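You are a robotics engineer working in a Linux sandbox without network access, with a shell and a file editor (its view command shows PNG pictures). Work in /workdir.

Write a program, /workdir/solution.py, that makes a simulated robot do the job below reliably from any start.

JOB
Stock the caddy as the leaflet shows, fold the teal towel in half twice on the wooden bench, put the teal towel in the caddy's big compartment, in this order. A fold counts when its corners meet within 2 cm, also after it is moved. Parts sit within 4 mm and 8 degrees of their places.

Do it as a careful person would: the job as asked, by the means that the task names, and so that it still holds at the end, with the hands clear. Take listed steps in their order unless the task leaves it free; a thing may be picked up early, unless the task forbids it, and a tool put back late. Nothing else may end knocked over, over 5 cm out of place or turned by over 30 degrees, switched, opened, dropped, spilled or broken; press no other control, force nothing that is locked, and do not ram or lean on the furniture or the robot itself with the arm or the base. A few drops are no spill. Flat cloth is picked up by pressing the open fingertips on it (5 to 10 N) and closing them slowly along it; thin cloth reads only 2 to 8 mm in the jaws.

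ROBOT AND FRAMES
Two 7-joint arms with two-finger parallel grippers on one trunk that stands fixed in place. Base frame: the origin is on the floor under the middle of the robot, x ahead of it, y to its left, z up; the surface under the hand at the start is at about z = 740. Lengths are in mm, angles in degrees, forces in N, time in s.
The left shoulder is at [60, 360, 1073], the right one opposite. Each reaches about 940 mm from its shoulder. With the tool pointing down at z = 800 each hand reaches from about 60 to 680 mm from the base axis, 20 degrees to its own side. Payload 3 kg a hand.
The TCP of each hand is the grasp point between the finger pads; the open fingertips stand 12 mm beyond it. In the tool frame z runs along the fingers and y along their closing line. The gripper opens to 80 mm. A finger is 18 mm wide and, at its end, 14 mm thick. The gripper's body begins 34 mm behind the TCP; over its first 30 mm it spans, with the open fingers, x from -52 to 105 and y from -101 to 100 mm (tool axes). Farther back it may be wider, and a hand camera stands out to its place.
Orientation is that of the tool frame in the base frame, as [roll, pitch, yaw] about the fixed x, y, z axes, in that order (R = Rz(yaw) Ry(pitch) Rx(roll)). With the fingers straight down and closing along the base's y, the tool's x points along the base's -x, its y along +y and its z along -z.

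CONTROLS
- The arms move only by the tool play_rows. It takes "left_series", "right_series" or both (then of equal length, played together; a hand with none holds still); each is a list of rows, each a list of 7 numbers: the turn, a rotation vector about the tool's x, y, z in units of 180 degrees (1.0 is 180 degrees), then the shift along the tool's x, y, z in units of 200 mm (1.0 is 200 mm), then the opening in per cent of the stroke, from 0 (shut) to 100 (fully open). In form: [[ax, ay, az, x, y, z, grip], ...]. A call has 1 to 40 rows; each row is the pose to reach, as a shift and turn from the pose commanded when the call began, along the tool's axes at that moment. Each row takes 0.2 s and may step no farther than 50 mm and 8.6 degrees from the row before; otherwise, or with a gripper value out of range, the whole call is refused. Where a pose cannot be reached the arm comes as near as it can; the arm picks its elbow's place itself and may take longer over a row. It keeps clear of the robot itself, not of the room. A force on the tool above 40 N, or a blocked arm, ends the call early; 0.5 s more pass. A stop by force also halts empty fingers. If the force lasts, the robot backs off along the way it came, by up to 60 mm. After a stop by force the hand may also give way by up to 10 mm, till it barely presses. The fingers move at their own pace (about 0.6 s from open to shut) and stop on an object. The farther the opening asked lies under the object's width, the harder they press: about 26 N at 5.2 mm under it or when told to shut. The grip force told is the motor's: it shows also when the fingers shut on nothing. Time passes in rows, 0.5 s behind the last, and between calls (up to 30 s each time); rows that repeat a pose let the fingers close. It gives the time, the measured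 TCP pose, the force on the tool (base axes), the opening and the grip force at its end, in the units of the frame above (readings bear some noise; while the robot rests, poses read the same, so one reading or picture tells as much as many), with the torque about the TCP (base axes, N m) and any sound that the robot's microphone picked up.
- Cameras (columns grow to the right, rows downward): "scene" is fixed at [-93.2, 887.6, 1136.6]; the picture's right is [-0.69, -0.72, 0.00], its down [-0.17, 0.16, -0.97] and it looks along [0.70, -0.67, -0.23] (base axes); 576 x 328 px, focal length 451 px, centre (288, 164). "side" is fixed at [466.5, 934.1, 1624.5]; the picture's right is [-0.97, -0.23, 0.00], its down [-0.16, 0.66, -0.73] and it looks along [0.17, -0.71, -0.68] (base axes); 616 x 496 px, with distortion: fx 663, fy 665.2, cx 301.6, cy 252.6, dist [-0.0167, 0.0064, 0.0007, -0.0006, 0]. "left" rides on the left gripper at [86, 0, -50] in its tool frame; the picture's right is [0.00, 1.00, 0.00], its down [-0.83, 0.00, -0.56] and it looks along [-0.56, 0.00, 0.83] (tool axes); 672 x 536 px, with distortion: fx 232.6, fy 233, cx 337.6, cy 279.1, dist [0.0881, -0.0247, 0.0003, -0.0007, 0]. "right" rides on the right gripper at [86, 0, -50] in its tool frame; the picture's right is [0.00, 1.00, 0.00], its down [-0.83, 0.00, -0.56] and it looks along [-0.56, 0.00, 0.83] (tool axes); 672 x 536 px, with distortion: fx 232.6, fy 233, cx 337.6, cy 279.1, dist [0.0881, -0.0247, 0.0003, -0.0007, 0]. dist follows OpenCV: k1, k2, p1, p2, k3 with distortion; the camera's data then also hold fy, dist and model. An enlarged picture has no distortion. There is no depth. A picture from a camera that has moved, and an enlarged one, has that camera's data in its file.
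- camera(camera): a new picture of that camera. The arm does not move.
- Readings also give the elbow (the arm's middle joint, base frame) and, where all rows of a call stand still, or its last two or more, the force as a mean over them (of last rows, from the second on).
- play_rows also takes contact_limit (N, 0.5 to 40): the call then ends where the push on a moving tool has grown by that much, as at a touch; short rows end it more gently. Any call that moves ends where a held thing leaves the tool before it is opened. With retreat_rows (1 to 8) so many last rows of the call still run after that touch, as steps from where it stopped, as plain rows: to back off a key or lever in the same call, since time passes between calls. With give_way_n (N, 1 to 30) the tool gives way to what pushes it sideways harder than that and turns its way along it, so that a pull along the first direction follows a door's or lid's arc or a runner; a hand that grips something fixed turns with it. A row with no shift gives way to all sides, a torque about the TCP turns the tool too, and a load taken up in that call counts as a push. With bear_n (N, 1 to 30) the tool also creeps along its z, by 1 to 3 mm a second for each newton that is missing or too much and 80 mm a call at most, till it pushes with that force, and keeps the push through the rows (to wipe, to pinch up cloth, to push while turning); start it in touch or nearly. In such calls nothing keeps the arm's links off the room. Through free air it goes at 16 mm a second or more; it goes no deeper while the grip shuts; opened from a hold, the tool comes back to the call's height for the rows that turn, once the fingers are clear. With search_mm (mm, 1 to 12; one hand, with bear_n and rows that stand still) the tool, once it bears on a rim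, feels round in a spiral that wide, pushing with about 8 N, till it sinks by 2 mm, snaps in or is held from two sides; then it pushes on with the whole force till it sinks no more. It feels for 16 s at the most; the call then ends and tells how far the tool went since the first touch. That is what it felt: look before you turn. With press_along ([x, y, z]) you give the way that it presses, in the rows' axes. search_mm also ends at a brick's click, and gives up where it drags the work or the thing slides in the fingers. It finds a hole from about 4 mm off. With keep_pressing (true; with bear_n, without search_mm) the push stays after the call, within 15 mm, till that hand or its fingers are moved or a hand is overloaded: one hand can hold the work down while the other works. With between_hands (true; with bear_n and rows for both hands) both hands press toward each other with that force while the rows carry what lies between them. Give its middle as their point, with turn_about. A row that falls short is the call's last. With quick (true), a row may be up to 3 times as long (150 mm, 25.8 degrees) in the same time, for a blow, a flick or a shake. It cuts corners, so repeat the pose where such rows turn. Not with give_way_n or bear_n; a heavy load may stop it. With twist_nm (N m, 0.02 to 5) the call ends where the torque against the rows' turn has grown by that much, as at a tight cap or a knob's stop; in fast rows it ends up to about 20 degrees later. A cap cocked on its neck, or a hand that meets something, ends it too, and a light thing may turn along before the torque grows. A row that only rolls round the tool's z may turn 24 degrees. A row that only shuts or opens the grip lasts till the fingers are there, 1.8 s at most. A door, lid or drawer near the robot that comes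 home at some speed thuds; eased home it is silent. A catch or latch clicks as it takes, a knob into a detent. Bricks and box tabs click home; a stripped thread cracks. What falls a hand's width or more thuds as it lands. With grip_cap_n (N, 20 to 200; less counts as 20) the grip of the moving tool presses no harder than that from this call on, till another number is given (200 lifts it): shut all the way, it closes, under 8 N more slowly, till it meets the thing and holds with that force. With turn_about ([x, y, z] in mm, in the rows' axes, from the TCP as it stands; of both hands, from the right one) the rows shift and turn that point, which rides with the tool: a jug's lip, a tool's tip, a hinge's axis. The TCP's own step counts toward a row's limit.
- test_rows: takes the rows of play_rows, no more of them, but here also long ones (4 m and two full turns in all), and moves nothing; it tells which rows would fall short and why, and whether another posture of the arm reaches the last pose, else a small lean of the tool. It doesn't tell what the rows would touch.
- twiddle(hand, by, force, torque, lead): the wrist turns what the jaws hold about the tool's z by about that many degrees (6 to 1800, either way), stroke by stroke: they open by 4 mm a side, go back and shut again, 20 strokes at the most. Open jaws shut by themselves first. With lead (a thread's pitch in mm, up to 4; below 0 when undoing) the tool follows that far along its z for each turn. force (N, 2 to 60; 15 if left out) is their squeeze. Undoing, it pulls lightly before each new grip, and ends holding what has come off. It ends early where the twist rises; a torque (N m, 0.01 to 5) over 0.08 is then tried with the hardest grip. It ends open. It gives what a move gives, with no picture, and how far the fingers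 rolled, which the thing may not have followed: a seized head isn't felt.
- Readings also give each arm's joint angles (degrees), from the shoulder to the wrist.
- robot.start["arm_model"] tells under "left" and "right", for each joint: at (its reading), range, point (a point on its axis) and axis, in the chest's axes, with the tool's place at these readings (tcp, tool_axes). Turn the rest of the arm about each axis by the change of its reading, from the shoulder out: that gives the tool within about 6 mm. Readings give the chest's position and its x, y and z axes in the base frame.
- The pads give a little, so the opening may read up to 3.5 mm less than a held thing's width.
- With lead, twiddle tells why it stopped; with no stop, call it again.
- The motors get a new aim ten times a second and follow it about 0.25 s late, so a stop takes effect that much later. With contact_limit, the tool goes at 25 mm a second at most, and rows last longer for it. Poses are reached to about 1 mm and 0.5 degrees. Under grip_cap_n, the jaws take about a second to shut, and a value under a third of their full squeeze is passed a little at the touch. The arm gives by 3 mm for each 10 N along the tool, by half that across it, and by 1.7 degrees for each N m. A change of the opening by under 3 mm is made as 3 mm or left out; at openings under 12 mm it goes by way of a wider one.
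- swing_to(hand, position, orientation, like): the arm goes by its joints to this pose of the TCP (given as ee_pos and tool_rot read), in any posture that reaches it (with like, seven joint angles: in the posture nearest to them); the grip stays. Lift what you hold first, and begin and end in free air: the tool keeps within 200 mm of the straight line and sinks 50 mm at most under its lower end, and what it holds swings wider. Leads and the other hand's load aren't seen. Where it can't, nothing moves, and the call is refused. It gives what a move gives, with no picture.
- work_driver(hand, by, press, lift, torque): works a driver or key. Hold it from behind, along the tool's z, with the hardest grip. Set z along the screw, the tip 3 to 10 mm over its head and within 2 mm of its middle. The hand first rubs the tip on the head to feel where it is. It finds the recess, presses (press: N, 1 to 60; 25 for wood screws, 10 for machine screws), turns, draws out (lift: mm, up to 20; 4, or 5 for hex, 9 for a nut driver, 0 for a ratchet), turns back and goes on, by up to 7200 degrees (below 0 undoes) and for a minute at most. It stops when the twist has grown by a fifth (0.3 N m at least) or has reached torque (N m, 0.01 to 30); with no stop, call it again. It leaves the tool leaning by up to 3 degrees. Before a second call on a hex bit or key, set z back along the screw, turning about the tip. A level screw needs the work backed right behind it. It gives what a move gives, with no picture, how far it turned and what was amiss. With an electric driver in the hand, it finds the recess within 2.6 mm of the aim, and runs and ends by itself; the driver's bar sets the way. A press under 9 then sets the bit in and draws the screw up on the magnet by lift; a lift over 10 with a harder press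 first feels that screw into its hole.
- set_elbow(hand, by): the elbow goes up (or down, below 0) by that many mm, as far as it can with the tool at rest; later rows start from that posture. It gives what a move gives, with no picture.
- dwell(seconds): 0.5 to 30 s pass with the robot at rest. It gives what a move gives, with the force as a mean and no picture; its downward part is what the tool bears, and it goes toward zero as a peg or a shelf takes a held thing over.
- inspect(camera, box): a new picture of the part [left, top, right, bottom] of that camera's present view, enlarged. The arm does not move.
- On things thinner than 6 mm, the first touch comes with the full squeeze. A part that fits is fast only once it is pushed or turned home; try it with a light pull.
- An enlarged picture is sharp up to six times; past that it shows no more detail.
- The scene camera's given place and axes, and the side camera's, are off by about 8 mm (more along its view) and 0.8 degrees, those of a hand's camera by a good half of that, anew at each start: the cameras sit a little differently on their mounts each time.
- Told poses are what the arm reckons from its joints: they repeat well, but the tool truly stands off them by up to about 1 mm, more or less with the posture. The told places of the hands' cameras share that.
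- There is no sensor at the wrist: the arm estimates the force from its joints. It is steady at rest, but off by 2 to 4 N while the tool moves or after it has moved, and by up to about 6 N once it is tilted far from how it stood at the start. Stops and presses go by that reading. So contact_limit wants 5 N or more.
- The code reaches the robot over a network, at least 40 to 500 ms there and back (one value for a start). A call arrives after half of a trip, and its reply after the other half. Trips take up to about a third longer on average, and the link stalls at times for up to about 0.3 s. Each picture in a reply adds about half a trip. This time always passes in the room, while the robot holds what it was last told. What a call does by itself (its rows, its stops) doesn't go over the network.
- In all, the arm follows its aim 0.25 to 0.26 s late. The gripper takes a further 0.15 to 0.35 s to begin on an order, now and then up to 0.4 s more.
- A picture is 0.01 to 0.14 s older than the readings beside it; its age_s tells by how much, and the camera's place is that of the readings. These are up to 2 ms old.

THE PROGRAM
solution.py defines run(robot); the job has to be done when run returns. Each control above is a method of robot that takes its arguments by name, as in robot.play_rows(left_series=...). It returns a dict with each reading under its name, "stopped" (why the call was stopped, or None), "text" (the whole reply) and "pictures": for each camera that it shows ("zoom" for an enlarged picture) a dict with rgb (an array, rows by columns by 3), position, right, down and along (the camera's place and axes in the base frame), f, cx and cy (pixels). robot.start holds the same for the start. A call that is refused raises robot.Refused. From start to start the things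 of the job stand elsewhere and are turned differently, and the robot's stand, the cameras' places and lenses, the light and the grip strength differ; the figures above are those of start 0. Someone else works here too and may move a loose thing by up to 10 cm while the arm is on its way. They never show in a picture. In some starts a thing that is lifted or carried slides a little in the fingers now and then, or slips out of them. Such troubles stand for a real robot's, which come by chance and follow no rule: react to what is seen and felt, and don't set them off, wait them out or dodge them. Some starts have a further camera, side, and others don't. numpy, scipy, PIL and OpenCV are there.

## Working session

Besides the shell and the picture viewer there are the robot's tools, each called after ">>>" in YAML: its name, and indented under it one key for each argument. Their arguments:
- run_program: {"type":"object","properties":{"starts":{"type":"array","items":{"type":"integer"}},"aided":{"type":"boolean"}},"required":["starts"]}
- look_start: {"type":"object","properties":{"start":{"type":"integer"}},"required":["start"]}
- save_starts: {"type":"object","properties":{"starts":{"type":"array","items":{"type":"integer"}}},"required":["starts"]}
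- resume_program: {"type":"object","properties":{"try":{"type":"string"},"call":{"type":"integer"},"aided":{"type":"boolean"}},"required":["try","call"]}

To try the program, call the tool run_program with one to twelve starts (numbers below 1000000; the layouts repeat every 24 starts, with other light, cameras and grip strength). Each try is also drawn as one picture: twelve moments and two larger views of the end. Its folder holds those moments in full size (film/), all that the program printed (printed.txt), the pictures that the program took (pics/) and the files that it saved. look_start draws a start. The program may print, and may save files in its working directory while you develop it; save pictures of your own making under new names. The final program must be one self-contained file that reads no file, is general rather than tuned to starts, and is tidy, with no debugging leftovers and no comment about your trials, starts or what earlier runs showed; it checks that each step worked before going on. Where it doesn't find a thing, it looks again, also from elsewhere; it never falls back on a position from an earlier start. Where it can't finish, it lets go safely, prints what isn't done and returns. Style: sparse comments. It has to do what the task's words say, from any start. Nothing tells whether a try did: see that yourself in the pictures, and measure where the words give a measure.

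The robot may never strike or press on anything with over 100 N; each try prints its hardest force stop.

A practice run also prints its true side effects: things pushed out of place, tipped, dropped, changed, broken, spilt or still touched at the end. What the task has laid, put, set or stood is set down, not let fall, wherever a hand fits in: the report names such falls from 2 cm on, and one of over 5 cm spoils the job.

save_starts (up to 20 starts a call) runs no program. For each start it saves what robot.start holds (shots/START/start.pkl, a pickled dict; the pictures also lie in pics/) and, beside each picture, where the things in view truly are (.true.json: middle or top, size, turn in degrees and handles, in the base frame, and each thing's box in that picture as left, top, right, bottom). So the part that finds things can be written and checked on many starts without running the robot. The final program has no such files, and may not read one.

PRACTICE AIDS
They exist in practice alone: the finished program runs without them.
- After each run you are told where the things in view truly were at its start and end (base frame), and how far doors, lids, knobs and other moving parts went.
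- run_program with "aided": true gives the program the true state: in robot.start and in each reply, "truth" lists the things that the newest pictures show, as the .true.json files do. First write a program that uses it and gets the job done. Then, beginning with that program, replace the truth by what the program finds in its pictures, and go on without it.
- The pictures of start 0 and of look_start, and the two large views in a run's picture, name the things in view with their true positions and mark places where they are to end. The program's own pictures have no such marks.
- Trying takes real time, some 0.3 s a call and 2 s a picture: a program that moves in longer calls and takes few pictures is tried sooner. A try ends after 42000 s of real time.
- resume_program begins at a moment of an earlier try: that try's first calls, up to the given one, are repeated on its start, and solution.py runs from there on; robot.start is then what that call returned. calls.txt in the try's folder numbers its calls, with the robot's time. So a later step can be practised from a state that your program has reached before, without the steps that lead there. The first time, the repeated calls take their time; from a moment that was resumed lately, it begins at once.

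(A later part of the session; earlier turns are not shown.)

```bash
cd /workdir && wc -l src/*.py && cat build.sh
```

```text
   174 src/a_core.py
   218 src/b_hands.py
   139 src/c_outline.py
   475 src/d_find.py
    87 src/e_room.py
   436 src/f_stock.py
   518 src/g_towel.py
    32 src/h_run.py
  2079 total
#!/bin/bash
# build.sh [probe.py] : src + dev + probe -> solution.py ; build.sh final : src only
if [ "$1" = final ]; then cat src/*.py > solution.py; else cat src/*.py dev.py $1 > solution.py; fi
python3 -m py_compile solution.py
```

```bash
cd /workdir && cat src/a_core.py src/b_hands.py
```

```text
"""Stock the caddy as its leaflet shows, fold the teal towel twice and put it into the caddy."""
from copy import copy
from dataclasses import dataclass
from itertools import product, zip_longest

import cv2
import numpy as np
from scipy import ndimage
from scipy.optimize import least_squares
from scipy.spatial.transform import Rotation

LEFT, RIGHT = "left", "right"
SHOULDER = {LEFT: np.array([60.0, 360.0, 1073.0]), RIGHT: np.array([60.0, -360.0, 1073.0])}
BENCH_Z = 740.0
CLEAR_Z, ALOFT_Z = 960.0, 1030.0
OPEN = 80.0
UP = np.array([0.0, 0.0, 1.0])
CAMERA_AT = np.array([86.0, 0.0, -50.0])
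CAMERA_LOOKS = np.array([-0.56, 0.0, 0.83])


class Failed(Exception):
    pass


def note(*words):
    pass


# ---------------------------------------------------------------- geometry

def unit(v):
    v = np.asarray(v, float)
    return v / max(np.linalg.norm(v), 1e-9)


def dist(a, b):
    return float(np.linalg.norm(np.asarray(a, float) - b))


def at(xy, z):
    return np.array([xy[0], xy[1], z], float)


def heading(v):
    return float(np.degrees(np.arctan2(v[1], v[0])))


def toward(angle):
    return np.array([np.cos(np.radians(angle)), np.sin(np.radians(angle))])


def leftward(v):
    return np.array([-v[1], v[0]])


def wrap(angle):
    return (angle + 180.0) % 360.0 - 180.0


def about(axis, angle):
    return Rotation.from_euler(axis, angle, degrees=True).as_matrix()


def turn_between(a, b):
    return float(np.degrees(Rotation.from_matrix(a.T @ b).magnitude()))


def tool(yaw, tilt=0.0):
    """Fingers down, camera on the side away from `yaw`; a tilt swings the fingers toward `yaw`."""
    return about("z", yaw) @ about("y", -tilt) @ np.diag([-1.0, 1.0, -1.0])


# ---------------------------------------------------------------- pictures

class View:
    """A picture with its camera. `mount` corrects the camera's place and turn, in its own axes."""

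    def __init__(self, picture, mount=None):
        self.rgb = np.ascontiguousarray(picture["rgb"][:, :, :3])
        self.told_at = np.array(picture["position"], float)
        axes = np.array([picture["right"], picture["down"], picture["along"]], float).T
        self.told_axes = Rotation.from_matrix(axes).as_matrix()
        self.f = np.array([picture["f"], picture.get("fy", picture["f"])], float)
        self.c = np.array([picture["cx"], picture["cy"]], float) - 0.5
        self.lens = np.array(picture.get("dist", np.zeros(5)), float)
        self.clear, self.known_slopes = np.ones(self.rgb.shape[:2], np.uint8), {}
        self.remount(np.zeros(6) if mount is None else mount)

    def remount(self, mount):
        self.eye = self.told_at + self.told_axes @ mount[:3]
        self.axes = self.told_axes @ Rotation.from_rotvec(mount[3:], degrees=True).as_matrix()

    def balance(self, gains):
        """Takes out a colour cast; what is blown out stays so."""
        rgb = self.rgb.astype(np.float32)
        self.rgb = np.clip(np.maximum(rgb * gains, 3 * rgb - 510) + 0.5, 0, 255).astype(np.uint8)
        return self

    def seen_from(self, pose):
        """The same picture, with the camera's place told in the tool's axes."""
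        view = copy(self)
        view.eye, view.axes = (self.eye - pose.p) @ pose.R, pose.R.T @ self.axes
        return view

    def project(self, points):
        q = (np.asarray(points, float) - self.eye) @ self.axes
        depth = np.maximum(q[..., 2], 1e-3)
        x, y = q[..., 0] / depth, q[..., 1] / depth
        r2 = np.minimum(x * x + y * y, 4.0)
        k1, k2, p1, p2, k3 = self.lens
        gain = 1 + r2 * (k1 + r2 * (k2 + r2 * k3))
        u = x * gain + 2 * p1 * x * y + p2 * (r2 + 2 * x * x)
        v = y * gain + p1 * (r2 + 2 * y * y) + 2 * p2 * x * y
        return np.stack([u, v], -1) * self.f + self.c

    def shows(self, points, margin=3):
        uv = self.project(points)
        ahead = (np.asarray(points) - self.eye) @ self.axes[:, 2] > 10
        return ahead & ((uv > margin) & (uv < np.array(self.rgb.shape[1::-1]) - margin)).all(-1)

    def rays(self, pixels):
        pixels = np.asarray(pixels, float)
        k = np.array([[self.f[0], 0, self.c[0]], [0, self.f[1], self.c[1]], [0, 0, 1]])
        xy = cv2.undistortPoints(pixels.reshape(-1, 1, 2), k, self.lens).reshape(-1, 2)
        d = np.column_stack([xy, np.ones(len(xy))]) @ self.axes.T
        return (d / np.linalg.norm(d, axis=1, keepdims=True)).reshape(pixels.shape[:-1] + (3,))

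    def on_level(self, pixels, z):
        d = self.rays(pixels)
        return self.eye + d * ((z - self.eye[2]) / np.minimum(d[..., 2], -1e-3))[..., None]

    def slopes(self, blur):
        blur = round(blur, 1)
        if blur not in self.known_slopes:
            soft = cv2.GaussianBlur(self.rgb.astype(np.float32), (0, 0), blur)
            self.known_slopes[blur] = [cv2.Sobel(soft, cv2.CV_32F, k, 1 - k, scale=0.125) * self.clear[..., None] for k in (1, 0)]
        return self.known_slopes[blur]

    def cover(self, points):
        """Leaves the edges within these points' outline out of account."""
        self.known_slopes = {}
        cv2.fillConvexPoly(self.clear, cv2.convexHull(np.clip(self.project(points), -5000, 5000).astype(np.int32)), 0)

    def sample(self, image, points):
        uv = self.project(points).astype(np.float32)
        return cv2.remap(image, uv[..., 0], uv[..., 1], cv2.INTER_LINEAR, borderValue=0)


class Plan:
    """A grid on the bench: rows run along x, columns along y."""

    def __init__(self, low, high, pitch=1.0):
        self.low, self.pitch = np.array(low, float), pitch
        self.xy = np.stack(np.meshgrid(np.arange(low[0], high[0], pitch), np.arange(low[1], high[1], pitch),
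                                       indexing="ij"), -1)

    def draw(self, view, image, z):
        return view.sample(image, np.dstack([self.xy, np.full(self.xy.shape[:2], z)]))

    def outline(self, mask):
        contours, _ = cv2.findContours(mask.astype(np.uint8), cv2.RETR_EXTERNAL, cv2.CHAIN_APPROX_NONE)
        if not contours:
            return None
        line = max(contours, key=cv2.contourArea)[:, 0, ::-1] * self.pitch + self.low
        return line if cv2.contourArea(line.astype(np.float32), True) > 0 else line[::-1]


def tealness(rgb):
    """Above 0.5 where the picture shows the towel."""
    r, g, b = cv2.split(cv2.GaussianBlur(rgb.astype(np.float32), (0, 0), 0.7))
    green = (g - r) / (g + r + 12)
    blue = (b - g) / (b + g + 12)
    return np.clip(np.minimum(green / 0.24, np.minimum((0.17 - blue) / 0.12, (blue + 0.26) / 0.16)), 0, 1)


# ---------------------------------------------------------------- moving

class To:
    """A waypoint; what is left out stays as it was. The grip is the opening in mm."""

    def __init__(self, p=None, R=None, grip=None):
        self.p, self.R, self.grip = None if p is None else np.array(p, float), R, grip

    def after(self, last):
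        return To(*(old if new is None else new for new, old in
                    ((self.p, last.p), (self.R, last.R), (self.grip, last.grip))))


TOOL = To(np.zeros(3), np.eye(3))
PARKED = {LEFT: To((400, 560, 1050), tool(0)), RIGHT: To((400, -560, 1050), tool(0))}
PARKED_POSTURE = {LEFT: [-20, 0, 0, 130, 0, 60, -20], RIGHT: [20, 0, 0, 130, 0, 60, 20]}
SHORT = "out of reach"
FINGER_GREY = np.array([1.015, 1.005, 0.98])


def between(a, b, share):
    turn = Rotation.from_matrix(a.R.T @ b.R).as_rotvec() * share
    return To(a.p + (b.p - a.p) * share, a.R @ Rotation.from_rotvec(turn).as_matrix(), b.grip)


def wrist(hand, p, R):
    """Where the wrist stands when it is as near to the shoulder as this pose allows."""
    axis = R[:, 2]
    flange = p - 207 * axis
    back = SHOULDER[hand] - flange
    return flange + 88 * unit(back - axis * (back @ axis))


def slack(hand, p, R):
    """How much farther the arm could stretch."""
    return 712 - dist(wrist(hand, np.asarray(p, float), R), SHOULDER[hand])


def posture(hand, p, R):
    """The easiest posture of the arm at a pose: its room to the joints' ends and to full stretch, and its wrist's place."""
    roll = np.repeat(np.arange(-208, 119, 2.0), 2)
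    out = -np.column_stack(toward(roll if hand == LEFT else -roll)) @ R[:, :2].T
    joint = p - 207 * R[:, 2] - 88 * out
    span = np.linalg.norm(joint - SHOULDER[hand], axis=1)
    line = (joint - SHOULDER[hand]) / span[:, None]
    a, b = line @ R[:, 2], (line * out).sum(1)
    with np.errstate(invalid="ignore"):
        cone = np.arccos((392.8 ** 2 + span ** 2 - 326.6 ** 2) / (2 * 392.8 * span)) + 0.2116
        bend = np.arctan2(b, a) + np.resize([1, -1], len(roll)) * np.arccos(np.cos(cone) / np.hypot(a, b))
        forearm = np.outer(np.cos(bend), R[:, 2]) + np.sin(bend)[:, None] * out
        hinge = np.cross(line, forearm) / np.sin(cone)[:, None]
        twist = np.degrees(np.arccos((hinge * np.cross(out, R[:, 2])).sum(1).clip(-1, 1)))
        swing = np.degrees(np.arccos(((hinge * np.cross(UP, line)).sum(1) / np.hypot(*line.T[:2])).clip(-1, 1)))
    room = np.minimum.reduce([160 - twist, wrap(np.degrees(bend)) + 20, roll + 205, 115 - roll, 60 - swing, 716 - span])
    ease = np.nan_to_num(np.minimum(0.6 * room, 14) - swing / 15 - twist / 120, nan=-99)
    return ease.max(), joint[ease.argmax()]


def bearing(hand, p):
    return heading(p[:2] - SHOULDER[hand][:2])


def yaw_and_tilt(hand, p, R):
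    """The angles of `tool` for this pose, the yaw taken within the turn that the wrist has."""
    middle = bearing(hand, p) + (-45 if hand == LEFT else 45)
    yaw = middle + wrap(heading(R[:, 1]) - 90 - middle)
    return np.array([yaw, np.degrees(np.arctan2(R[:2, 2] @ toward(yaw), -R[2, 2]))])


def route(hand, start, end, height):
    """Waypoints that go up to a clear height, over (drawn in where the arm would be too short) and down.

    The hand turns while it leans least, which keeps the wrist from folding over."""
    a, b = (at(w.p, max(w.p[2], height)) for w in (start, end))
    first, last = (yaw_and_tilt(hand, w.p, w.R) for w in (start, end))
    spare = min(slack(hand, a, start.R), slack(hand, b, end.R))
    path = [To(a, start.R)] * int(a[2] > start.p[2] + 1)
    count = int(max(dist(a, b) / 120, np.abs(last - first).max() / 22)) + 1
    for share in np.arange(1, count) / count:
        yawed = share ** 0.5 if abs(last[1]) > abs(first[1]) else 1 - (1 - share) ** 0.5
        p, R = a + (b - a) * share, tool(*first + (last - first) * (yawed, share))
        while slack(hand, p, R) < min(spare + 120 * min(share, 1 - share), 40):
            p = p - at(toward(bearing(hand, p)), 0) * 4
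        path.append(To(p, R))
    return path + [To(b, end.R, end.grip)] + [end] * int(b[2] > end.p[2] + 1)


def viewpoint(hand, target, far, turn=0.0, tilt=-10.0, lowest=CLEAR_Z):
    """A pose whose camera looks at the target, more aslant where the arm is too short."""
    for lean in np.arange(tilt, 40, 5) if abs(turn) < 120 else np.arange(tilt, -56, -5):
        R = tool(bearing(hand, target) + turn, lean)
        p = target - R @ (far * CAMERA_LOOKS + CAMERA_AT)
        p = p + R @ CAMERA_LOOKS * min(0, (lowest - p[2]) / (R[2] @ CAMERA_LOOKS))
        if slack(hand, p, R) > 25:
            break
    return To(p, R)


class Hands:
    def __init__(self, robot):
        self.robot = robot
        self.read = robot.start if "t" in robot.start else robot.dwell(seconds=0.5)
        self.grip = {h: min(self.width(h), OPEN) if self.width(h) > 12 else 0.0 for h in SHOULDER}
        self.sunk = {h: np.zeros(3) for h in SHOULDER}
        self.mount, self.gains = {h: np.zeros(6) for h in SHOULDER}, {}

    def p(self, hand):
        return np.array(self.read[hand + "_ee_pos"], float)

    def R(self, hand):
        return about("xyz", self.read[hand + "_tool_rot"])

    def width(self, hand):
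        return float(self.read[hand + "_width"])

    def now(self, hand):
        return To(self.p(hand) + self.sunk[hand], self.R(hand), self.grip[hand])

    def look(self, hand):
        """A picture from the hand's camera. The grey fingers in its first one tell the camera's colour cast."""
        view = View(self.robot.camera(camera=hand)["pictures"][hand], self.mount[hand])
        if hand not in self.gains:
            spots = [(11, side * (self.width(hand) / 2 + y), z) for side, y, z in product((1, -1), (12, 14, 16), range(-30, -19, 2))]
            grey = np.median(view.seen_from(self.now(hand)).sample(view.rgb, np.array([spots]))[0], axis=0) + 1
            self.gains[hand] = np.clip(FINGER_GREY * grey.mean() / grey, 0.8, 1.25)
        return view.balance(self.gains[hand])

    def steps(self, paths, step, turn):
        last = {h: self.now(h) for h in paths}
        steps = {h: [] for h in paths}
        for k in range(max(map(len, paths.values()))):
            aim = {h: (path[k] if k < len(path) else To()).after(last[h]) for h, path in paths.items()}
            n = max(max(dist(aim[h].p, last[h].p) / step, turn_between(aim[h].R, last[h].R) / turn) for h in paths)
            n = max(int(np.ceil(n)), 1)
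            for h in paths:
                steps[h] += [between(last[h], aim[h], i / n) for i in range(1, n + 1)]
            last = aim
        return steps

    def rows(self, hand, steps):
        now = self.now(hand)
        return [[float(v) for v in (*Rotation.from_matrix(now.R.T @ s.R).as_rotvec() / np.pi,
                                    *now.R.T @ (s.p - now.p) / 200, s.grip * 100 / OPEN)] for s in steps]

    def move(self, paths, step=42.0, turn=7.5, **options):
        """Plays the hands' waypoints side by side; returns why the move was stopped, or None."""
        steps = self.steps(paths, step, turn)
        total = len(next(iter(steps.values())))
        for first in range(0, total, 38):
            part = {h: s[first:first + 38] for h, s in steps.items()}
            series = {h + "_series": self.rows(h, s) for h, s in part.items()}
            self.read = self.robot.play_rows(**series, **options)
            for h, s in part.items():
                self.grip[h] = s[-1].grip
                way = self.R(h) @ options.get("press_along", UP)
                self.sunk[h] = way * 0.33 * options.get("bear_n", 0)
            if self.read["stopped"]:
                note("stopped", self.read["stopped"])
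                return self.read["stopped"]
            if any(dist(self.p(h), s[-1].p) > 8 or turn_between(self.R(h), s[-1].R) > 5 for h, s in part.items()):
                if not options or first + 38 < total:
                    note("short", *[(h, s[-1].p, self.p(h), self.read[h + "_joint angles"]) for h, s in part.items()][0])
                    return SHORT
        return None

    def can(self, hand, path):
        last, steps = self.now(hand), []
        for waypoint in path:
            last = waypoint.after(last)
            steps.append(last)
        rows = np.array(self.rows(hand, steps))
        for before, turn in zip(rows[:, :3], rows[1:, :3]):
            # past half a turn, the rotation vectors have to run on without a jump
            turn[:] = min(turn, turn - 2 * unit(turn), key=lambda way: dist(way, before))
        try:
            reply = self.robot.test_rows(**{hand + "_series": rows.tolist()})["text"]
        except self.robot.Refused:
            return False
        if "every row" not in reply: note("test", reply[:120])
        return "every row is in reach" in reply

    def go(self, hand, *path, **options):
        return self.move({hand: list(path)}, **options)

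    def travel(self, hand, end, height=CLEAR_Z):
        """Goes over everything to a pose; an arm that is wound up or gets stuck starts afresh from its parking place."""
        if self.wound_up(hand) or self.go(hand, *route(hand, self.now(hand), end, height)):
            self.park(hand)
            stop = self.go(hand, *route(hand, self.now(hand), end, height))
            if stop and dist(self.p(hand), end.p) > 40:
                raise Failed(f"the {hand} hand could not go on ({stop})")

    def wound_up(self, hand):
        angles = np.abs(self.read[hand + "_joint angles"])
        return max(angles[0], angles[2]) > 140

    def rise(self, hand, z, **options):
        if self.p(hand)[2] < z:
            return self.go(hand, To(at(self.p(hand), z)), **options)

    def set_grip(self, hand, grip):
        self.go(hand, *[To(grip=grip)] * 3)
        return self.width(hand)

    def swing(self, hand, pose, like):
        """Goes by the joints, high over the bench, into the posture nearest to `like`."""
        self.rise(hand, ALOFT_Z)
        angles = Rotation.from_matrix(pose.R).as_euler("xyz", degrees=True)
        self.read = self.robot.swing_to(hand=hand, position=pose.p.tolist(), orientation=angles.tolist(), like=like)
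        self.sunk[hand] = np.zeros(3)
        note("swing", hand, self.read[hand + "_joint angles"], self.read["stopped"])
        if self.read["stopped"]:
            raise Failed(f"the {hand} hand met something on its way")

    def park(self, hand):
        self.swing(hand, PARKED[hand], PARKED_POSTURE[hand])
```

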